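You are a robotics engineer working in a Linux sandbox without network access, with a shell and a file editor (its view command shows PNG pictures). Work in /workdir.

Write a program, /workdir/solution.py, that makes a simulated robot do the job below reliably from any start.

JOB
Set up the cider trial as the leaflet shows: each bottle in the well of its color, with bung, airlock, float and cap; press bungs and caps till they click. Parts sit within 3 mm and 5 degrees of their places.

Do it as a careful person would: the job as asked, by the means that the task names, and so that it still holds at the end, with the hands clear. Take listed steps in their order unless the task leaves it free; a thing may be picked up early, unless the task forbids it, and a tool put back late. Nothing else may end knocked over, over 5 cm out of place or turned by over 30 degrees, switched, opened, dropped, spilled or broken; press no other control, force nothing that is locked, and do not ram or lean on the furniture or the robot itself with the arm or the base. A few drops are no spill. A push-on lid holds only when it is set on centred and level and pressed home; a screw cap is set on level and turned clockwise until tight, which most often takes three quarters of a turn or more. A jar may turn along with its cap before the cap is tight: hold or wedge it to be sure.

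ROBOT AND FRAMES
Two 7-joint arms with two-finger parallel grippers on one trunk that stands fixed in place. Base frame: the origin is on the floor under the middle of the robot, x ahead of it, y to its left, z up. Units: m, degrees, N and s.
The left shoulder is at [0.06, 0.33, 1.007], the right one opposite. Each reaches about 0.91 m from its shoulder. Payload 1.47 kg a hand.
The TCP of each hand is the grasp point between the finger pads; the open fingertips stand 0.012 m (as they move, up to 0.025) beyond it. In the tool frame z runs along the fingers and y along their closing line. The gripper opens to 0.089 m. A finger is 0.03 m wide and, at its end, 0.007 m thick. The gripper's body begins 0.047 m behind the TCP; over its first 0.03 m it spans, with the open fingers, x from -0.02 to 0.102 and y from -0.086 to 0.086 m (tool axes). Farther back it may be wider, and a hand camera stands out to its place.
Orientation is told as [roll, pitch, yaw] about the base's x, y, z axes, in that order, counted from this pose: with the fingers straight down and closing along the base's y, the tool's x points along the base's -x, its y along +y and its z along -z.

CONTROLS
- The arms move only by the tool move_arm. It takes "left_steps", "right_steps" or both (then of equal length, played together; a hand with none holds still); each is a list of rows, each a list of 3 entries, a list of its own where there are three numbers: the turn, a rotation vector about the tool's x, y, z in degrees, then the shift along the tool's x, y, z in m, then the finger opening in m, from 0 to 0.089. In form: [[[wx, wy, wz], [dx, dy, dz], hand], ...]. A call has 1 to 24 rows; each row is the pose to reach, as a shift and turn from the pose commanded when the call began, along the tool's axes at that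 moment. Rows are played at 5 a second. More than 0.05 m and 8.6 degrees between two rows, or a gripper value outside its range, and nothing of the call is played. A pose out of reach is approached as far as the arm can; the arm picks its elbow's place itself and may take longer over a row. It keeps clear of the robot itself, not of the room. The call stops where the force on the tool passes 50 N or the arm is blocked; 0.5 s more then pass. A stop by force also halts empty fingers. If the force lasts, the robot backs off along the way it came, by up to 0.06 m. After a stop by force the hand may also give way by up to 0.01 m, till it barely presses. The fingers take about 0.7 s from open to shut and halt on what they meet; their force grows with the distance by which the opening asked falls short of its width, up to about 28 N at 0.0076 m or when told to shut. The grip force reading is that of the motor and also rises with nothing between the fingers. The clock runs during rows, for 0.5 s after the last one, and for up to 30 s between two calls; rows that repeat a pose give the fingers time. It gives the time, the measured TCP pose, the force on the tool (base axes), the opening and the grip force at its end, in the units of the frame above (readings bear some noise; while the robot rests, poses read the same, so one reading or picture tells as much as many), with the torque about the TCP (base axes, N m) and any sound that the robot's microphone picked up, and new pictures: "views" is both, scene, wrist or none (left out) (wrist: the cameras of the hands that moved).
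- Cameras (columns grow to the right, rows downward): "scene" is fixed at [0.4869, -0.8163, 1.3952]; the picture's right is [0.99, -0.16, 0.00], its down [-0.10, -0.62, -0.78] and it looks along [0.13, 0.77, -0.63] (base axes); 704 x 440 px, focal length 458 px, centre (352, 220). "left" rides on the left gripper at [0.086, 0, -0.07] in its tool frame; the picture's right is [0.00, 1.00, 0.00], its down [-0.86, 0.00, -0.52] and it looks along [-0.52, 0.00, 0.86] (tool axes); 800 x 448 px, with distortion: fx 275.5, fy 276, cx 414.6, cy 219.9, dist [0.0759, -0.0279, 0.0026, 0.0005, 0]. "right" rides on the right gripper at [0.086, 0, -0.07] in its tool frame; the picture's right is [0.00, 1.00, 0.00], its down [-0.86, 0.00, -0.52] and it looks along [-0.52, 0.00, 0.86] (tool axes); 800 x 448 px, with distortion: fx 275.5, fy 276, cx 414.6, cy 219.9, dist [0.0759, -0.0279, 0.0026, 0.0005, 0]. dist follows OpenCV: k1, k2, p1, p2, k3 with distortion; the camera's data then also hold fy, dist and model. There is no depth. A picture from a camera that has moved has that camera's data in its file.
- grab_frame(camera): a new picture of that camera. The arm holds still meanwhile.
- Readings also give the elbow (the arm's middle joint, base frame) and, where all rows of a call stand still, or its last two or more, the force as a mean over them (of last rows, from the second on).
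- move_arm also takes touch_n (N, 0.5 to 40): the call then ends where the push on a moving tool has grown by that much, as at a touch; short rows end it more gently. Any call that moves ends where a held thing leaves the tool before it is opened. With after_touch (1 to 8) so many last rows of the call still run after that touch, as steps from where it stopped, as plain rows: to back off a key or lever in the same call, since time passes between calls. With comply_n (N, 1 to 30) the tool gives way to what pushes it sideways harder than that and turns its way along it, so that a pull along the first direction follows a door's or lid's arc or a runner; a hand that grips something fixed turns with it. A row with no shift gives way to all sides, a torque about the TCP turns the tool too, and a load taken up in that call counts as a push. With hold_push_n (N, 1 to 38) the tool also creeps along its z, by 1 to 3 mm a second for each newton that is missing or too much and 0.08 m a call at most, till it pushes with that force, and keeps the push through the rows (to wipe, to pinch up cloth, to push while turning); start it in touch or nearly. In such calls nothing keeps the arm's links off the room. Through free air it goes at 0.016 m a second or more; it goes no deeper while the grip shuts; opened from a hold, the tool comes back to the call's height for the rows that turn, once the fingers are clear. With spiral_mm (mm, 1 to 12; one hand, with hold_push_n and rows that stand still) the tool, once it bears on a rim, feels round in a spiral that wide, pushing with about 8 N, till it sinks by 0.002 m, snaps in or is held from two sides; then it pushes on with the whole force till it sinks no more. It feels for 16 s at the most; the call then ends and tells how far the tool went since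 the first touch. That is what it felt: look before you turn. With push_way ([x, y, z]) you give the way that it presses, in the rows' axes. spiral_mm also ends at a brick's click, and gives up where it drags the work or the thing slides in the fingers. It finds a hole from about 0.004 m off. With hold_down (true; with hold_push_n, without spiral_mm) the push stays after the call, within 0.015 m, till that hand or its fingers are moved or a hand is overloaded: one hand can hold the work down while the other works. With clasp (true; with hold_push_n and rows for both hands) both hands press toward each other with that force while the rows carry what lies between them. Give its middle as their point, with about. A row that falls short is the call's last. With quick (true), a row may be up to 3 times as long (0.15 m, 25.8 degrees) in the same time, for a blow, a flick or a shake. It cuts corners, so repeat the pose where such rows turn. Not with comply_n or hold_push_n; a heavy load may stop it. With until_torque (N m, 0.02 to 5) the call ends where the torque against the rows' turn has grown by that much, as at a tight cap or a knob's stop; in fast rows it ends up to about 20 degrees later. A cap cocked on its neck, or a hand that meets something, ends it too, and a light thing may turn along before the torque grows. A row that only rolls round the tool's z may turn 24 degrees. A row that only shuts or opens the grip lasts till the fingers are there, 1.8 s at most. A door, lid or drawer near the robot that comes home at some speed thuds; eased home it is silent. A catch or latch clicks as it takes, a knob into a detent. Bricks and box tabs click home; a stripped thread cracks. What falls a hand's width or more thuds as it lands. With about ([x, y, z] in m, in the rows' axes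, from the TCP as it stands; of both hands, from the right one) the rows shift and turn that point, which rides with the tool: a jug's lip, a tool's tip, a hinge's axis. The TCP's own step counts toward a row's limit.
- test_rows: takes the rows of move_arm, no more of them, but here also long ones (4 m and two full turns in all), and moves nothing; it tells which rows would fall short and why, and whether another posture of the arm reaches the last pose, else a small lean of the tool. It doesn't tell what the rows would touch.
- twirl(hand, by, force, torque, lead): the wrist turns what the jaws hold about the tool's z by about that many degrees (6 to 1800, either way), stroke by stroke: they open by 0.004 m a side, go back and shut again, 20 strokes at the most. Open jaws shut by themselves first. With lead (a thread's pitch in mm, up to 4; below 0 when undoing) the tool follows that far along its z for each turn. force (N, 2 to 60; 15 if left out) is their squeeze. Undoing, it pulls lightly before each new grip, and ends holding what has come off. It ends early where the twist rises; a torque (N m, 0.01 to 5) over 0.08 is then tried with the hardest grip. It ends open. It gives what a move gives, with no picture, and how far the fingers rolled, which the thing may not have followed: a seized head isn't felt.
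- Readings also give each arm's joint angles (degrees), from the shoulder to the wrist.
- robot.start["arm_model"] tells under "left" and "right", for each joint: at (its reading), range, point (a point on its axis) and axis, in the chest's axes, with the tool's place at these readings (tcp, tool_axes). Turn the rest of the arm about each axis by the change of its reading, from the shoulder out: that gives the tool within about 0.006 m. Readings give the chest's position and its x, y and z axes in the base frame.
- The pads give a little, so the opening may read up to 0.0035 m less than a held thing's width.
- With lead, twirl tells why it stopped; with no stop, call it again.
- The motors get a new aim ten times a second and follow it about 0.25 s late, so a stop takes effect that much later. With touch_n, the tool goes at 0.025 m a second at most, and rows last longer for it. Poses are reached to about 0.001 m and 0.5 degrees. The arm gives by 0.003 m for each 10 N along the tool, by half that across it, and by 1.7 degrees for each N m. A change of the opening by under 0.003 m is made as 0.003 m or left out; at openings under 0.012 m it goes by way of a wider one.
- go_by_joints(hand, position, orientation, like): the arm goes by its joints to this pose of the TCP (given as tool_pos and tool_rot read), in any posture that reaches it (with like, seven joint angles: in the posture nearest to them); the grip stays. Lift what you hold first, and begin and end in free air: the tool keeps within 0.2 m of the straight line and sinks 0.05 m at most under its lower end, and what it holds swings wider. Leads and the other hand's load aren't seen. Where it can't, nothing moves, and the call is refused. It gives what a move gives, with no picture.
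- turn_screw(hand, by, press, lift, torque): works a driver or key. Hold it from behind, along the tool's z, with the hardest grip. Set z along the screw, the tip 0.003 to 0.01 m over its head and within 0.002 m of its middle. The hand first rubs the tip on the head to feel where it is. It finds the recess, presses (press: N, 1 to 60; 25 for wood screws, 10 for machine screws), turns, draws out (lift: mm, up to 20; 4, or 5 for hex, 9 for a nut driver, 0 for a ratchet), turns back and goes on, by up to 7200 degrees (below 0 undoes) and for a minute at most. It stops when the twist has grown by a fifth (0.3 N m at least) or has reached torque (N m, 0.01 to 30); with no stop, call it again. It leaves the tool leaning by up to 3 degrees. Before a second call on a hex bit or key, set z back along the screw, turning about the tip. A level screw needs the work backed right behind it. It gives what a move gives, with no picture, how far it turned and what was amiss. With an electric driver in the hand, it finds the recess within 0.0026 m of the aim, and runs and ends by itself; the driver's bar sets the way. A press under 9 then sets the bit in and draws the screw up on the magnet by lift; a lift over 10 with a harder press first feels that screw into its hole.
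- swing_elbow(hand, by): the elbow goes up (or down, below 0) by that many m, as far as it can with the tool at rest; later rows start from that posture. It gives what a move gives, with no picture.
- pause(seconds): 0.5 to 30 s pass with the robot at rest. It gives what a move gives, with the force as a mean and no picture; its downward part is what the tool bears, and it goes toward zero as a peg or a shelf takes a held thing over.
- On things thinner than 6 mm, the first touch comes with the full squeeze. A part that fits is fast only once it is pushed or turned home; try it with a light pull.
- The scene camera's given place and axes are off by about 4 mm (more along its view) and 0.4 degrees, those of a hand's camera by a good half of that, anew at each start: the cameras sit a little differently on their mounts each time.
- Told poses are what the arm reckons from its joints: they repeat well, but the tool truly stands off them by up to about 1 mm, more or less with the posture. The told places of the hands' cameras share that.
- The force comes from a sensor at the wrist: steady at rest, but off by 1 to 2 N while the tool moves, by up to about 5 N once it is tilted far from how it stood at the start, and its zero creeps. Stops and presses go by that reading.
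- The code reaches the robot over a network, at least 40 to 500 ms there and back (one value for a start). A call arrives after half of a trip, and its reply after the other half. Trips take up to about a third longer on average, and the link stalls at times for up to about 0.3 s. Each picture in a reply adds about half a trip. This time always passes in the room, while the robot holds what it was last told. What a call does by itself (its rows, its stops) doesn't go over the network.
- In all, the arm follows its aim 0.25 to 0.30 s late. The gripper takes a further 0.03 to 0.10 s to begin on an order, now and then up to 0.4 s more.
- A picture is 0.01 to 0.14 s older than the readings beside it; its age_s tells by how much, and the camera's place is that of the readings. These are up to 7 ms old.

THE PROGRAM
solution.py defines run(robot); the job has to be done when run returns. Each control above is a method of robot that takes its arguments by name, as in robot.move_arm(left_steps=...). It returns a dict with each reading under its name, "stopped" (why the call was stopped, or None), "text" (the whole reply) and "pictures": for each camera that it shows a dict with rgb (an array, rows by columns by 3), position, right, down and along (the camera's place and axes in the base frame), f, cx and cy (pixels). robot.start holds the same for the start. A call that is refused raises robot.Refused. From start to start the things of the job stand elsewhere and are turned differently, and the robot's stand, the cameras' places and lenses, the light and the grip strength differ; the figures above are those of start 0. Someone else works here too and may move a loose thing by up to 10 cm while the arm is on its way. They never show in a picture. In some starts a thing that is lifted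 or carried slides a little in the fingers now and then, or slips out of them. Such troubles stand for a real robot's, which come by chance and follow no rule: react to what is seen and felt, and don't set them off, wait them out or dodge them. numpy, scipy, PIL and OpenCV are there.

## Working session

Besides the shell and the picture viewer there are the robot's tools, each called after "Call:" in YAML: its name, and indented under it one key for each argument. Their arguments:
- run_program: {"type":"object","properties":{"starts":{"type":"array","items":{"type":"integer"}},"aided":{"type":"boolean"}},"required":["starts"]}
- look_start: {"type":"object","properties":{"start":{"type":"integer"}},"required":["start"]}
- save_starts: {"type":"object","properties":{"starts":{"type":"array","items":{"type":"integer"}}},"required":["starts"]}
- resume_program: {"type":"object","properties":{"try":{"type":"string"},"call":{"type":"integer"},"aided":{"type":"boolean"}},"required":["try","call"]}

Start 0 reads:
time_s: 0.0
left_tool_pos: [0.3844, 0.0752, 1.0694]
left_tool_rot: [0.0, 0.0, 0.0]
left_contact_force: [0.0, 0.0, 0.0]
left_torque: [0.0, 0.0, 0.0]
left_finger_gap: 0.0888
left_grasp_force: 0.1
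left_joint angles: [46.7, -13.1, -7.6, 113.7, -1.8, 79.3, -140.3]
left_elbow: [0.0542, 0.3459, 1.304]
right_tool_pos: [0.4785, -0.4035, 1.0056]
right_tool_rot: [-0.1, -0.1, 0.0]
right_contact_force: [0.0, 0.0, 0.0]
right_torque: [0.0, 0.0, 0.0]
right_finger_gap: 0.0888
right_grasp_force: 0.0
right_joint angles: [-65.9, -16.3, 50.5, 120.9, 13.3, 70.1, 158.9]
right_elbow: [0.0758, -0.2671, 1.298]
chest position: [0.0, -0.0, 1.0071]
chest axes: [[1.0, 0.0, 0.0], [0.0, 1.0, 0.0], [0.0, 0.0, 1.0]]
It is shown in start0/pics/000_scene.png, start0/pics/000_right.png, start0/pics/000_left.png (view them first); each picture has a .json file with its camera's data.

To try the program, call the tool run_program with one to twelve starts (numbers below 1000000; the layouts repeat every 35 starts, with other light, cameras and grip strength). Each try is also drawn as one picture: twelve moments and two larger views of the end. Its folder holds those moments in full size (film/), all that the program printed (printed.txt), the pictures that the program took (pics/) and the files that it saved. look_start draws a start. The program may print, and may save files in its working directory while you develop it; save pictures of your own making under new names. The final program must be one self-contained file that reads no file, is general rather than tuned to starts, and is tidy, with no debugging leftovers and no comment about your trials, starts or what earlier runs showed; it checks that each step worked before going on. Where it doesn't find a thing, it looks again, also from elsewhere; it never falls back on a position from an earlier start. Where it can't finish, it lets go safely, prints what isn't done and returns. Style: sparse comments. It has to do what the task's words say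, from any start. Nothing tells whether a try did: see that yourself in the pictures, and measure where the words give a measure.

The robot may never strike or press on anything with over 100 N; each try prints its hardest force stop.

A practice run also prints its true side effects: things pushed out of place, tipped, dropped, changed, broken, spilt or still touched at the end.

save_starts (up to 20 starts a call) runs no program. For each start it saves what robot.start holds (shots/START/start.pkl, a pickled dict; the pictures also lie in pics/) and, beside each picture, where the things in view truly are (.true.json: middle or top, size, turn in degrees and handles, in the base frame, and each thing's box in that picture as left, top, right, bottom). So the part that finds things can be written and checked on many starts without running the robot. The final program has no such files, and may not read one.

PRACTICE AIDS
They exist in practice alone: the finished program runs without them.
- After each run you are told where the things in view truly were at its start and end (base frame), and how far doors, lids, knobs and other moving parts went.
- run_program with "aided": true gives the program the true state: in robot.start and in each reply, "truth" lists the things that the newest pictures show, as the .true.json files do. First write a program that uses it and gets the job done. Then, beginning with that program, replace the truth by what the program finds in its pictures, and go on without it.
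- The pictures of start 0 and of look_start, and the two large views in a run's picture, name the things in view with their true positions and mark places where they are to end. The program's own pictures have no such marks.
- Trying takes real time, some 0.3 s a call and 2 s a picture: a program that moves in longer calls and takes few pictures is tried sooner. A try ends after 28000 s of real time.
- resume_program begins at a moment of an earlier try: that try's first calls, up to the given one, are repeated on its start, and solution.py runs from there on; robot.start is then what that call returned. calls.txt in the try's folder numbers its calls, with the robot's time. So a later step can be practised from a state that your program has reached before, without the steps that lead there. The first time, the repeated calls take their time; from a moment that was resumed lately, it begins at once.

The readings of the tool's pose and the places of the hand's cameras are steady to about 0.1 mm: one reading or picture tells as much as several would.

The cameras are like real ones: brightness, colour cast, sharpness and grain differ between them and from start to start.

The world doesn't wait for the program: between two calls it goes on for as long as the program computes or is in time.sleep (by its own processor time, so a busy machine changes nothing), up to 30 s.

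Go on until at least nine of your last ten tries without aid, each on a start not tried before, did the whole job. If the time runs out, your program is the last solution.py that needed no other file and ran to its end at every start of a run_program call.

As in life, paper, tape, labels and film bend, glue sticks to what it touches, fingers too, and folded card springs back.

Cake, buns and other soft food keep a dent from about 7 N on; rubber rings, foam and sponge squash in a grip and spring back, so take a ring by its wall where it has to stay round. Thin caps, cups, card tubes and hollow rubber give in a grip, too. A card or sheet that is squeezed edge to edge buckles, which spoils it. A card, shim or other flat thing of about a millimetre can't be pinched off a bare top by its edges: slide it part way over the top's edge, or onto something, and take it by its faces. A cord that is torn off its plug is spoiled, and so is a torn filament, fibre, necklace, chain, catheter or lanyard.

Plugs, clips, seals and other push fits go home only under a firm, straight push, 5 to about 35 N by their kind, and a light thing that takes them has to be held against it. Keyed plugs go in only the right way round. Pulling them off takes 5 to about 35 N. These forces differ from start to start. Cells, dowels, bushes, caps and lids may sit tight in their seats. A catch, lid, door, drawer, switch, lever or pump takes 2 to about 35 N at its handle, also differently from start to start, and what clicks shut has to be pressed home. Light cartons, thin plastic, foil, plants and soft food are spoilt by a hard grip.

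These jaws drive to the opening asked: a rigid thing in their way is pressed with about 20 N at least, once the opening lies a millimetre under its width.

```bash
cd /workdir; ls -laR . | head -50; cat start0/pics/*.json; nproc; free -g; python3 -c "import numpy, scipy, cv2, PIL; print(numpy.__version__, scipy.__version__, cv2.__version__, PIL.__version__)"; python3 --version
```

```text
.:
total 16
drwxr-xr-x  4 agent agent 4096 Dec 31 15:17 .
drwxr-xr-x 22 root  root  4096 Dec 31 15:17 ..
drwxr-xr-x  2 agent agent 4096 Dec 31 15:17 pics
drwxr-xr-x  3 agent agent 4096 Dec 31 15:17 start0

./pics:
total 8
drwxr-xr-x 2 agent agent 4096 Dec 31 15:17 .
drwxr-xr-x 4 agent agent 4096 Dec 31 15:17 ..

./start0:
total 12
drwxr-xr-x 3 agent agent 4096 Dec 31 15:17 .
drwxr-xr-x 4 agent agent 4096 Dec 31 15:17 ..
drwxr-xr-x 2 agent agent 4096 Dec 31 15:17 pics

./start0/pics:
total 1432
drwxr-xr-x 2 agent agent   4096 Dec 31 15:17 .
drwxr-xr-x 3 agent agent   4096 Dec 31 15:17 ..
-rw-r--r-- 1 agent agent    273 Jan  1  1970 000_left.json
-rw-r--r-- 1 agent agent 460705 Jan  1  1970 000_left.png
-rw-r--r-- 1 agent agent    275 Jan  1  1970 000_right.json
-rw-r--r-- 1 agent agent 528250 Jan  1  1970 000_right.png
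-rw-r--r-- 1 agent agent    199 Jan  1  1970 000_scene.json
-rw-r--r-- 1 agent agent 452565 Jan  1  1970 000_scene.png
{"position": [0.2985, 0.0752, 1.139], "right": [-0.0006, 1.0, 0.0013], "down": [0.8553, -0.0002, 0.5181], "along": [0.5181, 0.0013, -0.8553], "f": 275.5, "cx": 414.6, "cy": 219.9, "fy": 276.0, "dist": [0.0759, -0.0279, 0.0026, 0.0005, 0], "model": "radial", "age_s": 0.023}{"position": [0.3921, -0.404, 1.0765], "right": [0.0007, 1.0, -0.0004], "down": [0.8548, -0.0004, 0.5189], "along": [0.5189, -0.0007, -0.8548], "f": 275.5, "cx": 414.6, "cy": 219.9, "fy": 276.0, "dist": [0.0759, -0.0279, 0.0026, 0.0005, 0], "model": "radial", "age_s": 0.027}{"position": [0.4869, -0.8163, 1.3952], "right": [0.9865, -0.1637, 0.0], "down": [-0.1024, -0.6172, -0.7801], "along": [0.1277, 0.7696, -0.6257], "f": 457.6, "cx": 352.0, "cy": 220.0, "age_s": 0.091}2
               total        used        free      shared  buff/cache   available
Mem:               3           0           3           0           0           3
Swap:              0           0           0
2.3.5 1.16.1 4.12.0 12.3.0
Python 3.13.15
```

View /workdir/start0/pics/000_scene.png

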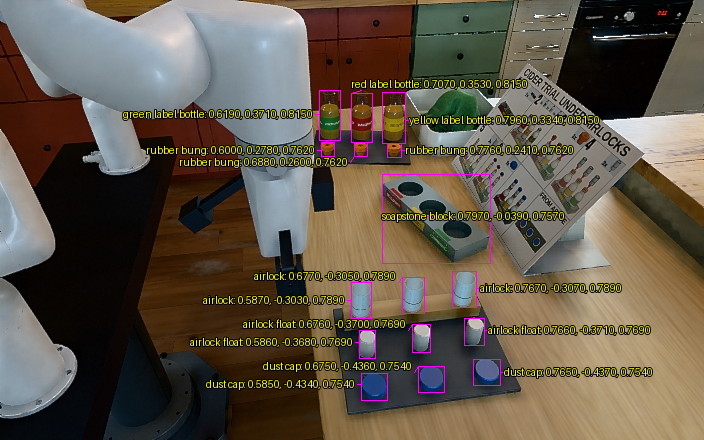

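View /workdir/start0/pics/000_right.png

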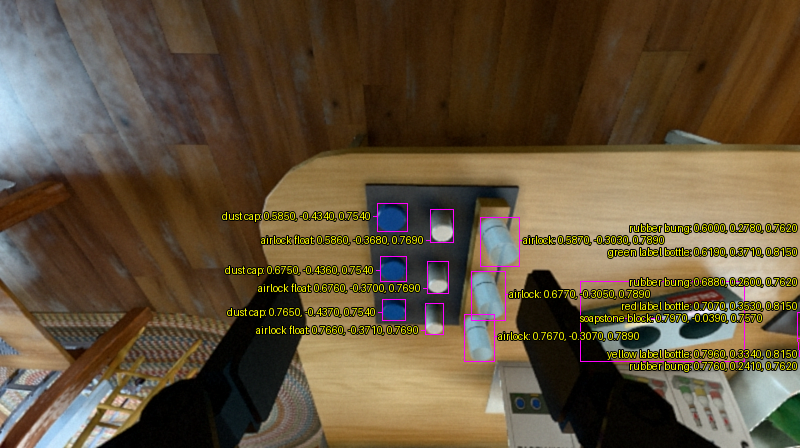

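View /workdir/start0/pics/000_left.png

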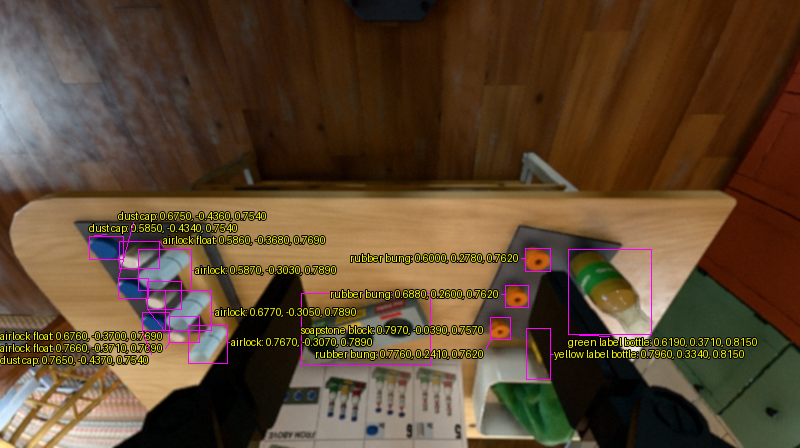

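Call:
save_starts:
  starts: [0,1,2,3,4,5,6,7,8,9,10,11,12,13,14,15,16,17,18,19]

```text
shots/0: start.pkl, pics/000_scene.true.json, pics/000_right.true.json, pics/000_left.true.json
shots/1: start.pkl, pics/000_scene.true.json, pics/000_right.true.json, pics/000_left.true.json
shots/2: start.pkl, pics/000_scene.true.json, pics/000_right.true.json, pics/000_left.true.json
shots/3: start.pkl, pics/000_scene.true.json, pics/000_right.true.json, pics/000_left.true.json
shots/4: start.pkl, pics/000_scene.true.json, pics/000_right.true.json, pics/000_left.true.json
shots/5: start.pkl, pics/000_scene.true.json, pics/000_right.true.json, pics/000_left.true.json
shots/6: start.pkl, pics/000_scene.true.json, pics/000_right.true.json, pics/000_left.true.json
shots/7: start.pkl, pics/000_scene.true.json, pics/000_right.true.json, pics/000_left.true.json
shots/8: start.pkl, pics/000_scene.true.json, pics/000_right.true.json, pics/000_left.true.json
shots/9: start.pkl, pics/000_scene.true.json, pics/000_right.true.json, pics/000_left.true.json
shots/10: start.pkl, pics/000_scene.true.json, pics/000_right.true.json, pics/000_left.true.json
shots/11: start.pkl, pics/000_scene.true.json, pics/000_right.true.json, pics/000_left.true.json
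shots/12: start.pkl, pics/000_scene.true.json, pics/000_right.true.json, pics/000_left.true.json
shots/13: start.pkl, pics/000_scene.true.json, pics/000_right.true.json, pics/000_left.true.json
shots/14: start.pkl, pics/000_scene.true.json, pics/000_right.true.json, pics/000_left.true.json
shots/15: start.pkl, pics/000_scene.true.json, pics/000_right.true.json, pics/000_left.true.json
shots/16: start.pkl, pics/000_scene.true.json, pics/000_right.true.json, pics/000_left.true.json
shots/17: start.pkl, pics/000_scene.true.json, pics/000_right.true.json, pics/000_left.true.json
shots/18: start.pkl, pics/000_scene.true.json, pics/000_right.true.json, pics/000_left.true.json
shots/19: start.pkl, pics/000_scene.true.json, pics/000_right.true.json, pics/000_left.true.json
```

Call:
look_start:
  start: 1

```text
time_s: 0.0
left_tool_pos: [0.5147, 0.0895, 1.013]
left_tool_rot: [0.0, 0.0, -0.1]
left_contact_force: [0.0, 0.0, 0.0]
left_torque: [0.0, 0.0, 0.0]
left_finger_gap: 0.0888
left_grasp_force: 0.1
left_joint angles: [4.5, 7.8, 25.0, 100.7, -3.5, 72.2, -149.6]
left_elbow: [0.1447, 0.3009, 1.2911]
right_tool_pos: [0.4165, -0.3344, 1.0548]
right_tool_rot: [0.0, -0.1, -0.1]
right_contact_force: [0.0, 0.0, 0.0]
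right_torque: [0.0, 0.0, 0.0]
right_finger_gap: 0.0888
right_grasp_force: 0.2
right_joint angles: [-65.0, -40.0, 46.6, 124.1, 27.9, 86.4, 152.1]
right_elbow: [0.0268, -0.1682, 1.2552]
chest position: [0.0001, 0.0, 1.0071]
chest axes: [[1.0, -0.0004, 0.0], [0.0004, 1.0, 0.0], [0.0, 0.0, 1.0]]
pictures: runs/002_start1/pics/000_scene.png, runs/002_start1/pics/000_right.png, runs/002_start1/pics/000_left.png
```

Call:
save_starts:
  starts: [20,21,22,23,24,25,26,27,28,29,30,31,32,33,34]

```text
shots/20: start.pkl, pics/000_scene.true.json, pics/000_right.true.json, pics/000_left.true.json
shots/21: start.pkl, pics/000_scene.true.json, pics/000_right.true.json, pics/000_left.true.json
shots/22: start.pkl, pics/000_scene.true.json, pics/000_right.true.json, pics/000_left.true.json
shots/23: start.pkl, pics/000_scene.true.json, pics/000_right.true.json, pics/000_left.true.json
shots/24: start.pkl, pics/000_scene.true.json, pics/000_right.true.json, pics/000_left.true.json
shots/25: start.pkl, pics/000_scene.true.json, pics/000_right.true.json, pics/000_left.true.json
shots/26: start.pkl, pics/000_scene.true.json, pics/000_right.true.json, pics/000_left.true.json
shots/27: start.pkl, pics/000_scene.true.json, pics/000_right.true.json, pics/000_left.true.json
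shots/28: start.pkl, pics/000_scene.true.json, pics/000_right.true.json, pics/000_left.true.json
shots/29: start.pkl, pics/000_scene.true.json, pics/000_right.true.json, pics/000_left.true.json
shots/30: start.pkl, pics/000_scene.true.json, pics/000_right.true.json, pics/000_left.true.json
shots/31: start.pkl, pics/000_scene.true.json, pics/000_right.true.json, pics/000_left.true.json
shots/32: start.pkl, pics/000_scene.true.json, pics/000_right.true.json, pics/000_left.true.json
shots/33: start.pkl, pics/000_scene.true.json, pics/000_right.true.json, pics/000_left.true.json
shots/34: start.pkl, pics/000_scene.true.json, pics/000_right.true.json, pics/000_left.true.json
```

```bash
cd /workdir; ls shots/0 shots/0/pics; cat shots/0/pics/000_scene.true.json; echo; python3 -c "
import pickle
d=pickle.load(open('shots/0/start.pkl','rb'))
for k,v in d.items():
    if k=='pictures':
        for c,p in v.items(): print(c,{a:(b if a!='rgb' else b.shape) for a,b in p.items()})
    else: print(k,':',v)
"
```

```text
shots/0:
pics
start.pkl

shots/0/pics:
000_left.json
000_left.png
000_left.true.json
000_right.json
000_right.png
000_right.true.json
000_scene.json
000_scene.png
000_scene.true.json
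{"time_s": 0.0, "things": [{"name": "soapstone block", "centre": [0.797, -0.039, 0.757], "size": [0.27, 0.09, 0.035], "yaw": -70.0, "tilt": 0, "foot_top_z": [0.74, 0.775], "box": [382, 174, 490, 263]}, {"name": "red label bottle", "centre": [0.707, 0.353, 0.815], "size": [0.058, 0.058, 0.135], "yaw": -102.0, "tilt": 0, "foot_top_z": [0.748, 0.883], "box": [351, 93, 372, 142]}, {"name": "airlock", "centre": [0.587, -0.303, 0.789], "size": [0.033, 0.033, 0.079], "yaw": -91.0, "tilt": 0, "foot_top_z": [0.75, 0.829], "box": [351, 282, 371, 318]}, {"name": "airlock float", "centre": [0.586, -0.368, 0.769], "size": [0.026, 0.025, 0.042], "yaw": -91.0, "tilt": 0, "foot_top_z": [0.748, 0.79], "box": [359, 330, 375, 358]}, {"name": "yellow label bottle", "centre": [0.796, 0.334, 0.815], "size": [0.058, 0.058, 0.135], "yaw": -102.0, "tilt": 0, "foot_top_z": [0.748, 0.883], "box": [382, 92, 405, 143]}, {"name": "airlock", "centre": [0.677, -0.305, 0.789], "size": [0.033, 0.033, 0.079], "yaw": -91.0, "tilt": 0, "foot_top_z": [0.75, 0.829], "box": [402, 277, 424, 313]}, {"name": "airlock float", "centre": [0.676, -0.37, 0.769], "size": [0.026, 0.025, 0.042], "yaw": -91.0, "tilt": 0, "foot_top_z": [0.748, 0.79], "box": [412, 324, 430, 352]}, {"name": "green label bottle", "centre": [0.619, 0.371, 0.815], "size": [0.058, 0.058, 0.135], "yaw": -102.0, "tilt": 0, "foot_top_z": [0.748, 0.883], "box": [319, 90, 340, 140]}, {"name": "airlock", "centre": [0.767, -0.307, 0.789], "size": [0.033, 0.033, 0.079], "yaw": -91.0, "tilt": 0, "foot_top_z": [0.75, 0.829], "box": [452, 271, 476, 307]}, {"name": "airlock float", "centre": [0.766, -0.371, 0.769], "size": [0.026, 0.025, 0.042], "yaw": -91.0, "tilt": 0, "foot_top_z": [0.748, 0.79], "box": [464, 318, 484, 345]}, {"name": "rubber bung", "centre":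 [0.6, 0.278, 0.762], "size": [0.036, 0.036, 0.028], "yaw": -102.0, "tilt": 0, "foot_top_z": [0.748, 0.776], "box": [321, 142, 334, 156]}, {"name": "dust cap", "centre": [0.585, -0.434, 0.754], "size": [0.039, 0.039, 0.012], "yaw": -91.0, "tilt": 0, "foot_top_z": [0.748, 0.76], "box": [361, 373, 387, 400]}, {"name": "rubber bung", "centre": [0.688, 0.26, 0.762], "size": [0.036, 0.036, 0.028], "yaw": -102.0, "tilt": 0, "foot_top_z": [0.748, 0.776], "box": [354, 142, 367, 156]}, {"name": "dust cap", "centre": [0.675, -0.436, 0.754], "size": [0.039, 0.039, 0.012], "yaw": -91.0, "tilt": 0, "foot_top_z": [0.748, 0.76], "box": [418, 366, 444, 392]}, {"name": "rubber bung", "centre": [0.776, 0.241, 0.762], "size": [0.036, 0.036, 0.028], "yaw": -102.0, "tilt": 0, "foot_top_z": [0.748, 0.776], "box": [387, 143, 401, 157]}, {"name": "dust cap", "centre": [0.765, -0.437, 0.754], "size": [0.039, 0.039, 0.012], "yaw": -91.0, "tilt": 0, "foot_top_z": [0.748, 0.76], "box": [473, 359, 500, 385]}]}
stopped : None
text : time_s: 0.0
left_tool_pos: [0.3844, 0.0752, 1.0694]
left_tool_rot: [0.0, 0.0, 0.0]
left_contact_force: [0.0, 0.0, 0.0]
left_torque: [0.0, 0.0, 0.0]
left_finger_gap: 0.0888
left_grasp_force: 0.1
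left_joint angles: [46.7, -13.1, -7.6, 113.7, -1.8, 79.3, -140.3]
left_elbow: [0.0542, 0.3459, 1.304]
right_tool_pos: [0.4785, -0.4035, 1.0056]
right_tool_rot: [-0.1, -0.1, 0.0]
right_contact_force: [0.0, 0.0, 0.0]
right_torque: [0.0, 0.0, 0.0]
right_finger_gap: 0.0888
right_grasp_force: 0.0
right_joint angles: [-65.9, -16.3, 50.5, 120.9, 13.3, 70.1, 158.9]
right_elbow: [0.0758, -0.2671, 1.298]
chest position: [0.0, -0.0, 1.0071]
chest axes: [[1.0, 0.0, 0.0], [0.0, 1.0, 0.0], [0.0, 0.0, 1.0]]
time_s : 0.0
left_tool_pos : [0.3844, 0.0752, 1.0694]
left_tool_rot : [0.0, 0.0, 0.0]
left_contact_force : [0.0, 0.0, 0.0]
left_torque : [0.0, 0.0, 0.0]
left_finger_gap : 0.0888
left_grasp_force : 0.1
left_joint angles : [46.7, -13.1, -7.6, 113.7, -1.8, 79.3, -140.3]
left_elbow : [0.0542, 0.3459, 1.304]
right_tool_pos : [0.4785, -0.4035, 1.0056]
right_tool_rot : [-0.1, -0.1, 0.0]
right_contact_force : [0.0, 0.0, 0.0]
right_torque : [0.0, 0.0, 0.0]
right_finger_gap : 0.0888
right_grasp_force : 0.0
right_joint angles : [-65.9, -16.3, 50.5, 120.9, 13.3, 70.1, 158.9]
right_elbow : [0.0758, -0.2671, 1.298]
chest position : [0.0, -0.0, 1.0071]
chest axes : [[1.0, 0.0, 0.0], [0.0, 1.0, 0.0], [0.0, 0.0, 1.0]]
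scene {'position': array([ 0.4869, -0.8163,  1.3952]), 'right': array([ 0.9865, -0.1637,  0.    ]), 'down': array([-0.1024, -0.6172, -0.7801]), 'along': array([ 0.1277,  0.7696, -0.6257]), 'f': 457.6, 'cx': 352.0, 'cy': 220.0, 'age_s': 0.091, 'rgb': (440, 704, 3)}
right {'position': array([ 0.3921, -0.404 ,  1.0765]), 'right': array([ 7.e-04,  1.e+00, -4.e-04]), 'down': array([ 8.548e-01, -4.000e-04,  5.189e-01]), 'along': array([ 5.189e-01, -7.000e-04, -8.548e-01]), 'f': 275.5, 'cx': 414.6, 'cy': 219.9, 'fy': 276.0, 'dist': array([ 0.0759, -0.0279,  0.0026,  0.0005,  0.    ]), 'model': 'radial', 'age_s': 0.027, 'rgb': (448, 800, 3)}
left {'position': array([0.2985, 0.0752, 1.139 ]), 'right': array([-6.0e-04,  1.0e+00,  1.3e-03]), 'down': array([ 8.553e-01, -2.000e-04,  5.181e-01]), 'along': array([ 0.5181,  0.0013, -0.8553]), 'f': 275.5, 'cx': 414.6, 'cy': 219.9, 'fy': 276.0, 'dist': array([ 0.0759, -0.0279,  0.0026,  0.0005,  0.    ]), 'model': 'radial', 'age_s': 0.023, 'rgb': (448, 800, 3)}
arm_model : {'left': {'at': [46.74, -13.07, -7.56, 113.73, -1.77, 79.26, -140.27], 'range': [[-175.0, 175.0], [-116.0, 118.0], [-175.0, 175.0], [-3.0, 181.0], [-175.0, 175.0], [-95.0, 178.0], [-175.0, 175.0]], 'point': [[0.06, 0.33, 0.0], [0.06, 0.33, 0.0], [0.0146, 0.3783, 0.2854], [0.0544, 0.3461, 0.2972], [0.3259, 0.1237, 0.3093], [0.3259, 0.1237, 0.3093], [0.3844, 0.0753, 0.2123]], 'axis': [[0.0, 0.0, -1.0], [0.7283, 0.6853, 0.0], [0.155, -0.1647, -0.9741], [0.6341, 0.7727, -0.0298], [-0.7559, 0.6275, 0.1868], [0.6388, 0.7694, 0.0005], [0.0, -0.0006, 1.0]], 'slides': [False, False, False, False, False, False, False], 'tcp': [0.3844, 0.0754, 0.0625], 'tool_axes': [[-1.0, -0.0006, 0.0], [-0.0006, 1.0, 0.0006], [0.0, 0.0006, -1.0]]}, 'right': {'at': [-65.88, -16.34, 50.54, 120.91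, 13.32, 70.08, 158.92], 'range': [[-175.0, 175.0], [-116.0, 118.0], [-175.0, 175.0], [-3.0, 181.0], [-175.0, 175.0], [-95.0, 178.0], [-175.0, 175.0]], 'point': [[0.06, -0.33, 0.0], [0.06, -0.33, 0.0], [0.0263, -0.2548, 0.2812], [0.0764, -0.2674, 0.2906], [0.4073, -0.376, 0.2452], [0.4073, -0.376, 0.2452], [0.4783, -0.4035, 0.1483]], 'axis': [[0.0, 0.0, 1.0], [0.9127, 0.4086, 0.0], [-0.1149, 0.2567, 0.9596], [0.2773, 0.9359, -0.2172], [0.8774, -0.3388, -0.3396], [0.36, 0.9329, -0.0005], [0.001, -0.0009, -1.0]], 'slides': [False, False, False, False, False, False, False], 'tcp': [0.4784, -0.4036, -0.0015], 'tool_axes': [[-1.0, 0.0004, -0.001], [0.0004, 1.0, -0.0009], [0.001, -0.0009, -1.0]]}}
```

View /workdir/runs/002_start1/pics/000_scene.png

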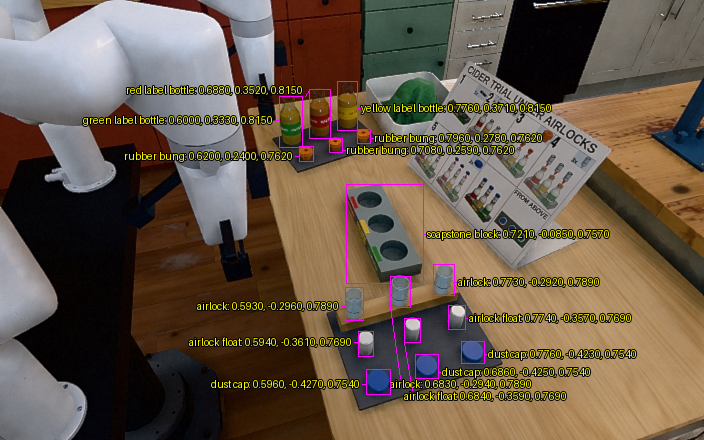

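```bash
cd /workdir; cat > tab.py <<'E'
import json,pickle,numpy as np
for s in range(35):
    th={}
    for c in ['scene','left','right']:
        for t in json.load(open(f'shots/{s}/pics/000_{c}.true.json'))['things']:
            th[(t['name'],tuple(t['centre']))]=t
    d=pickle.load(open(f'shots/{s}/start.pkl','rb'))
    print('==',s,len(th),'L',d['left_tool_pos'],'R',d['right_tool_pos'],'cam',d['pictures']['scene']['position'],d['pictures']['scene']['f'],d['pictures']['left']['f'],d['chest position'])
    by={}
    for (n,c),t in th.items(): by.setdefault(n,[]).append(t)
    out=[]
    for n in ['soapstone block','red label bottle','yellow label bottle','green label bottle','airlock']:
        out.append(n[:5]+':'+' '.join(f"({t['centre'][0]:.3f},{t['centre'][1]:.3f})" for t in by.get(n,[]))+f" {by[n][0]['yaw']:.0f} z{by[n][0]['foot_top_z'][0]}" if n in by else n+' none')
    print('   ',' | '.join(out), set(by)-{'soapstone block','red label bottle','yellow label bottle','green label bottle','airlock','airlock float','dust cap','rubber bung'})
E
python3 tab.py
python3 -c "
import cv2,numpy as np
ims=[cv2.imread(f'shots/{s}/pics/000_scene.png') for s in range(35)]
for k in range(0,35,9):
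    t=ims[k:k+9]
    while len(t)<9: t.append(np.zeros_like(ims[0]))
    cv2.imwrite(f'pics/m{k}.png',np.vstack([np.hstack(t[i:i+3]) for i in (0,3,6)]))
"
```

```text
== 0 16 L [0.3844, 0.0752, 1.0694] R [0.4785, -0.4035, 1.0056] cam [ 0.4869 -0.8163  1.3952] 457.6 275.5 [0.0, -0.0, 1.0071]
    soaps:(0.797,-0.039) -70 z0.74 | red l:(0.707,0.353) -102 z0.748 | yello:(0.796,0.334) -102 z0.748 | green:(0.619,0.371) -102 z0.748 | airlo:(0.587,-0.303) (0.677,-0.305) (0.767,-0.307) -91 z0.75 set()
== 1 16 L [0.5147, 0.0895, 1.013] R [0.4165, -0.3344, 1.0548] cam [ 0.4493 -0.7575  1.4795] 451.1 275.5 [0.0001, 0.0, 1.0071]
    soaps:(0.721,-0.085) -91 z0.74 | red l:(0.688,0.352) -78 z0.748 | yello:(0.776,0.371) -78 z0.748 | green:(0.600,0.333) -78 z0.748 | airlo:(0.593,-0.296) (0.683,-0.294) (0.773,-0.292) -89 z0.75 set()
== 2 16 L [0.3789, 0.0977, 1.0824] R [0.4398, -0.3819, 1.065] cam [0.3976 0.6489 1.4947] 462.5 275.5 [-0.0, 0.0, 1.0071]
    soaps:(0.747,-0.003) -100 z0.74 | red l:(0.660,0.348) -91 z0.748 | yello:(0.750,0.346) -91 z0.748 | green:(0.570,0.349) -91 z0.748 | airlo:(0.592,-0.289) (0.682,-0.288) (0.772,-0.287) -90 z0.75 set()
== 3 16 L [0.4612, 0.0329, 1.0108] R [0.4164, -0.3756, 1.0579] cam [ 0.3755 -0.6887  1.5152] 456.7 275.5 [-0.0001, 0.0001, 1.007]
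    soaps:(0.742,-0.037) -95 z0.74 | red l:(0.681,0.352) -83 z0.748 | yello:(0.770,0.364) -83 z0.748 | green:(0.592,0.340) -83 z0.748 | airlo:(0.596,-0.280) (0.686,-0.290) (0.775,-0.300) -96 z0.75 set()
== 4 16 L [0.4497, 0.1094, 0.9877] R [0.4697, -0.4205, 1.0757] cam [0.307  0.6477 1.9327] 601.2 275.5 [-0.0001, 0.0001, 1.007]
    soaps:(0.760,-0.002) -81 z0.74 | red l:(0.665,0.328) -93 z0.748 | yello:(0.755,0.324) -93 z0.748 | green:(0.576,0.333) -93 z0.748 | airlo:(0.595,-0.280) (0.685,-0.280) (0.775,-0.280) -90 z0.75 set()
== 5 16 L [0.4514, 0.1016, 1.0359] R [0.4778, -0.3135, 1.0472] cam [ 0.451  -0.7663  1.4277] 460.8 275.5 [-0.0001, -0.0001, 1.007]
    soaps:(0.739,-0.080) -101 z0.74 | red l:(0.674,0.356) -100 z0.748 | yello:(0.763,0.340) -100 z0.748 | green:(0.586,0.371) -100 z0.748 | airlo:(0.595,-0.280) (0.685,-0.280) (0.775,-0.280) -90 z0.75 set()
== 6 16 L [0.4554, 0.0819, 1.0028] R [0.4446, -0.4127, 1.0077] cam [0.4604 0.6416 1.5396] 480.5 275.5 [-0.0001, -0.0001, 1.0069]
    soaps:(0.725,-0.065) -90 z0.74 | red l:(0.700,0.341) -82 z0.748 | yello:(0.789,0.354) -82 z0.748 | green:(0.611,0.329) -82 z0.748 | airlo:(0.595,-0.280) (0.685,-0.280) (0.775,-0.280) -90 z0.75 set()
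== 7 16 L [0.4627, 0.0229, 1.0682] R [0.4381, -0.3973, 1.0342] cam [ 0.3877 -0.5896  1.6633] 416.6 275.5 [0.0001, 0.0001, 1.007]
    soaps:(0.718,-0.064) -118 z0.74 | red l:(0.663,0.347) -76 z0.748 | yello:(0.750,0.369) -76 z0.748 | green:(0.576,0.326) -76 z0.748 | airlo:(0.586,-0.315) (0.676,-0.315) (0.766,-0.314) -90 z0.75 set()
== 8 16 L [0.3903, 0.0278, 1.0962] R [0.277, -0.6665, 1.0502] cam [ 0.2415 -0.7946  1.7091] 604.4 275.5 [0.0, -0.0001, 1.007]
    soaps:(0.703,-0.024) -93 z0.74 | red l:(0.659,0.348) -88 z0.748 | yello:(0.749,0.352) -88 z0.748 | green:(0.569,0.344) -88 z0.748 | airlo:(0.595,-0.280) (0.685,-0.280) (0.775,-0.280) -90 z0.75 set()
== 9 16 L [0.3885, 0.0449, 1.0965] R [0.4632, -0.4172, 1.0304] cam [0.4424 0.6944 1.4548] 479.3 275.5 [0.0, 0.0001, 1.007]
    soaps:(0.718,-0.009) -109 z0.74 | red l:(0.674,0.344) -85 z0.748 | yello:(0.764,0.352) -85 z0.748 | green:(0.585,0.337) -85 z0.748 | airlo:(0.591,-0.288) (0.681,-0.289) (0.771,-0.290) -91 z0.75 set()
== 10 16 L [0.4512, 0.1006, 1.0251] R [0.3719, -0.3254, 1.0065] cam [ 0.4593 -0.7703  1.968 ] 604.4 275.5 [-0.0001, 0.0002, 1.007]
    soaps:(0.749,0.018) -91 z0.74 | red l:(0.672,0.356) -81 z0.748 | yello:(0.761,0.370) -81 z0.748 | green:(0.583,0.343) -81 z0.748 | airlo:(0.595,-0.280) (0.685,-0.280) (0.775,-0.280) -90 z0.75 set()
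== 11 16 L [0.4531, 0.094, 1.0372] R [0.466, -0.3364, 1.0315] cam [ 0.4803 -0.6652  1.5815] 443.6 275.5 [0.0, -0.0001, 1.0071]
    soaps:(0.761,0.002) -91 z0.74 | red l:(0.660,0.359) -81 z0.748 | yello:(0.749,0.372) -81 z0.748 | green:(0.571,0.345) -81 z0.748 | airlo:(0.595,-0.280) (0.685,-0.280) (0.775,-0.280) -90 z0.75 set()
== 12 16 L [0.4561, 0.0777, 1.0004] R [0.4243, -0.3243, 1.0438] cam [ 0.1753 -0.8691  2.2803] 604.4 275.5 [0.0, -0.0, 1.0069]
    soaps:(0.737,-0.068) -120 z0.74 | red l:(0.685,0.334) -89 z0.748 | yello:(0.775,0.336) -89 z0.748 | green:(0.595,0.332) -89 z0.748 | airlo:(0.595,-0.280) (0.685,-0.280) (0.775,-0.280) -90 z0.75 set()
== 13 16 L [0.3898, 0.0383, 1.0961] R [0.3785, -0.2664, 1.0968] cam [ 0.5425 -0.7226  1.5773] 447.2 275.5 [-0.0, -0.0002, 1.007]
    soaps:(0.726,-0.053) -82 z0.74 | red l:(0.684,0.336) -87 z0.748 | yello:(0.774,0.340) -87 z0.748 | green:(0.594,0.332) -87 z0.748 | airlo:(0.588,-0.298) (0.678,-0.301) (0.768,-0.304) -92 z0.75 set()
== 14 16 L [0.3812, 0.0894, 1.0947] R [0.4469, -0.3745, 1.0031] cam [ 0.379  -0.7893  1.9293] 604.4 275.5 [-0.0001, -0.0, 1.007]
    soaps:(0.744,0.010) -93 z0.74 | red l:(0.674,0.339) -98 z0.748 | yello:(0.763,0.327) -98 z0.748 | green:(0.584,0.351) -98 z0.748 | airlo:(0.591,-0.292) (0.681,-0.296) (0.771,-0.301) -93 z0.75 set()
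== 15 16 L [0.4589, 0.0636, 1.0079] R [0.3971, -0.3567, 1.0771] cam [ 0.5691 -0.773   1.4448] 454.2 275.5 [0.0001, 0.0, 1.0071]
    soaps:(0.746,-0.082) -82 z0.74 | red l:(0.684,0.330) -87 z0.748 | yello:(0.774,0.335) -87 z0.748 | green:(0.594,0.325) -87 z0.748 | airlo:(0.590,-0.285) (0.680,-0.286) (0.770,-0.287) -91 z0.75 set()
== 16 16 L [0.4494, 0.1098, 0.9903] R [0.544, -0.3342, 1.0188] cam [ 0.4185 -0.5256  1.6818] 448.5 275.5 [-0.0004, -0.0, 1.0069]
    soaps:(0.706,0.024) -105 z0.74 | red l:(0.688,0.368) -92 z0.748 | yello:(0.778,0.365) -92 z0.748 | green:(0.598,0.372) -92 z0.748 | airlo:(0.595,-0.280) (0.685,-0.280) (0.775,-0.280) -90 z0.75 set()
== 17 16 L [0.3887, 0.0471, 1.0963] R [0.4994, -0.3974, 0.9919] cam [0.4006 0.7217 1.9238] 579.3 275.5 [0.0001, 0.0001, 1.0068]
    soaps:(0.727,-0.036) -92 z0.74 | red l:(0.671,0.364) -94 z0.748 | yello:(0.761,0.357) -94 z0.748 | green:(0.581,0.371) -94 z0.748 | airlo:(0.595,-0.280) (0.685,-0.280) (0.775,-0.280) -90 z0.75 set()
== 18 16 L [0.3907, 0.0262, 1.0769] R [0.4223, -0.2666, 1.0964] cam [0.3432 0.6541 1.9458] 591.1 275.5 [0.0, 0.0, 1.0071]
    soaps:(0.710,-0.053) -85 z0.74 | red l:(0.678,0.340) -101 z0.748 | yello:(0.766,0.322) -101 z0.748 | green:(0.590,0.358) -101 z0.748 | airlo:(0.595,-0.280) (0.685,-0.280) (0.775,-0.280) -90 z0.75 set()
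== 19 16 L [0.4617, 0.0321, 0.9876] R [0.4236, -0.3867, 1.0839] cam [ 0.5907 -0.7028  1.557 ] 448.1 275.5 [0.0001, 0.0001, 1.0069]
    soaps:(0.655,-0.048) -108 z0.74 | red l:(0.702,0.335) -98 z0.748 | yello:(0.791,0.322) -98 z0.748 | green:(0.613,0.348) -98 z0.748 | airlo:(0.595,-0.280) (0.685,-0.280) (0.775,-0.280) -90 z0.75 set()
== 20 16 L [0.4519, 0.101, 1.0479] R [0.3683, -0.34, 1.0958] cam [ 0.4284 -0.7293  1.4544] 452.2 275.5 [0.0001, -0.0002, 1.007]
    soaps:(0.689,-0.021) -119 z0.74 | red l:(0.698,0.335) -90 z0.748 | yello:(0.788,0.335) -90 z0.748 | green:(0.608,0.335) -90 z0.748 | airlo:(0.595,-0.280) (0.685,-0.280) (0.775,-0.280) -90 z0.75 set()
== 21 16 L [0.4597, 0.0538, 1.0149] R [0.386, -0.2553, 1.0564] cam [ 0.2217 -1.0738  1.5424] 604.4 275.5 [-0.0, 0.0002, 1.007]
    soaps:(0.693,0.006) -91 z0.74 | red l:(0.682,0.370) -91 z0.748 | yello:(0.772,0.370) -91 z0.748 | green:(0.592,0.371) -91 z0.748 | airlo:(0.590,-0.300) (0.680,-0.298) (0.770,-0.297) -89 z0.75 set()
== 22 16 L [0.3888, 0.0479, 1.0962] R [0.4706, -0.3477, 1.054] cam [ 0.4686 -0.8023  1.376 ] 471.2 275.5 [-0.0001, 0.0001, 1.007]
    soaps:(0.815,-0.072) -79 z0.74 | red l:(0.705,0.337) -100 z0.748 | yello:(0.793,0.322) -100 z0.748 | green:(0.616,0.352) -100 z0.748 | airlo:(0.589,-0.281) (0.679,-0.281) (0.769,-0.282) -90 z0.75 set()
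== 23 16 L [0.3863, 0.0647, 1.0705] R [0.3862, -0.2549, 1.0938] cam [0.416  0.6702 1.4923] 463.5 275.5 [0.0001, 0.0002, 1.0073]
    soaps:(0.770,0.003) -67 z0.74 | red l:(0.688,0.362) -95 z0.748 | yello:(0.777,0.354) -95 z0.748 | green:(0.598,0.369) -95 z0.748 | airlo:(0.592,-0.280) (0.682,-0.281) (0.772,-0.281) -90 z0.75 set()
== 24 16 L [0.4546, 0.0875, 1.0454] R [0.4228, -0.3255, 1.0434] cam [0.5352 0.8594 1.8279] 589.0 275.5 [-0.0002, 0.0001, 1.0071]
    soaps:(0.697,0.020) -67 z0.74 | red l:(0.680,0.362) -95 z0.748 | yello:(0.770,0.354) -95 z0.748 | green:(0.590,0.369) -95 z0.748 | airlo:(0.587,-0.319) (0.677,-0.315) (0.767,-0.311) -87 z0.75 set()
== 25 16 L [0.3904, 0.0289, 1.0555] R [0.4612, -0.286, 1.0133] cam [ 0.2012 -0.7823  1.8447] 604.4 275.5 [-0.0, -0.0, 1.007]
    soaps:(0.693,-0.017) -62 z0.74 | red l:(0.690,0.335) -93 z0.748 | yello:(0.780,0.330) -93 z0.748 | green:(0.600,0.340) -93 z0.748 | airlo:(0.595,-0.280) (0.685,-0.280) (0.775,-0.280) -90 z0.75 set()
== 26 16 L [0.39, 0.0342, 1.0526] R [0.3821, -0.2603, 1.0735] cam [ 0.5601 -0.7152  1.5711] 454.8 275.5 [0.0, -0.0, 1.007]
    soaps:(0.748,-0.024) -92 z0.74 | red l:(0.674,0.340) -82 z0.748 | yello:(0.764,0.352) -82 z0.748 | green:(0.585,0.328) -82 z0.748 | airlo:(0.595,-0.280) (0.685,-0.280) (0.775,-0.280) -90 z0.75 set()
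== 27 16 L [0.3858, 0.0676, 1.0738] R [0.463, -0.3749, 1.0149] cam [0.2648 0.6778 1.404 ] 527.8 275.5 [0.0002, -0.0001, 1.007]
    soaps:(0.787,-0.014) -95 z0.74 | red l:(0.697,0.349) -100 z0.748 | yello:(0.786,0.334) -100 z0.748 | green:(0.608,0.365) -100 z0.748 | airlo:(0.585,-0.304) (0.675,-0.301) (0.765,-0.298) -88 z0.75 set()
== 28 16 L [0.4626, 0.0159, 1.0106] R [0.5211, -0.4126, 1.0061] cam [0.3727 0.4518 1.6489] 447.6 275.5 [0.0001, 0.0, 1.0071]
    soaps:(0.684,-0.078) -107 z0.74 | red l:(0.680,0.333) -85 z0.748 | yello:(0.769,0.341) -85 z0.748 | green:(0.590,0.325) -85 z0.748 | airlo:(0.595,-0.280) (0.685,-0.280) (0.775,-0.280) -90 z0.75 set()
== 29 16 L [0.4614, 0.035, 0.9961] R [0.4918, -0.4494, 1.055] cam [ 0.5469 -0.7558  1.4988] 444.6 275.5 [0.0001, -0.0001, 1.0072]
    soaps:(0.730,-0.072) -101 z0.74 | red l:(0.700,0.355) -94 z0.748 | yello:(0.790,0.349) -94 z0.748 | green:(0.610,0.362) -94 z0.748 | airlo:(0.597,-0.284) (0.687,-0.295) (0.776,-0.305) -97 z0.75 set()
== 30 16 L [0.4559, 0.08, 0.9896] R [0.3703, -0.2772, 1.0959] cam [0.3984 0.555  1.5942] 437.6 275.5 [-0.0001, 0.0001, 1.007]
    soaps:(0.745,-0.038) -110 z0.74 | red l:(0.656,0.356) -87 z0.748 | yello:(0.746,0.361) -87 z0.748 | green:(0.566,0.352) -87 z0.748 | airlo:(0.595,-0.280) (0.685,-0.280) (0.775,-0.280) -90 z0.75 set()
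== 31 16 L [0.4614, 0.0386, 0.9939] R [0.3879, -0.2519, 1.0835] cam [ 0.3548 -0.7278  1.4464] 467.4 275.5 [-0.0, 0.0001, 1.0069]
    soaps:(0.728,-0.072) -73 z0.74 | red l:(0.711,0.361) -88 z0.748 | yello:(0.801,0.363) -88 z0.748 | green:(0.621,0.359) -88 z0.748 | airlo:(0.595,-0.280) (0.685,-0.280) (0.775,-0.280) -90 z0.75 set()
== 32 16 L [0.4624, 0.021, 1.0879] R [0.4367, -0.3072, 0.9984] cam [ 0.489  -0.658   1.6221] 448.3 275.5 [0.0001, -0.0, 1.0069]
    soaps:(0.714,-0.046) -78 z0.74 | red l:(0.705,0.353) -102 z0.748 | yello:(0.793,0.334) -102 z0.748 | green:(0.617,0.372) -102 z0.748 | airlo:(0.588,-0.281) (0.678,-0.285) (0.768,-0.289) -92 z0.75 set()
== 33 16 L [0.4909, 0.0743, 0.998] R [0.4512, -0.3267, 1.0232] cam [ 0.399  -0.5855  1.6219] 440.5 275.5 [0.0, 0.0001, 1.0069]
    soaps:(0.672,-0.066) -70 z0.74 | red l:(0.672,0.336) -69 z0.748 | yello:(0.756,0.368) -69 z0.748 | green:(0.588,0.303) -69 z0.748 | airlo:(0.590,-0.292) (0.680,-0.292) (0.770,-0.291) -90 z0.75 set()
== 34 16 L [0.3901, 0.0306, 1.0527] R [0.4766, -0.4255, 1.0535] cam [0.2961 0.6289 1.4825] 489.7 275.5 [-0.0001, -0.0001, 1.0071]
    soaps:(0.798,-0.015) -83 z0.74 | red l:(0.673,0.352) -84 z0.748 | yello:(0.762,0.361) -84 z0.748 | green:(0.583,0.343) -84 z0.748 | airlo:(0.595,-0.280) (0.685,-0.280) (0.775,-0.280) -90 z0.75 set()
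```

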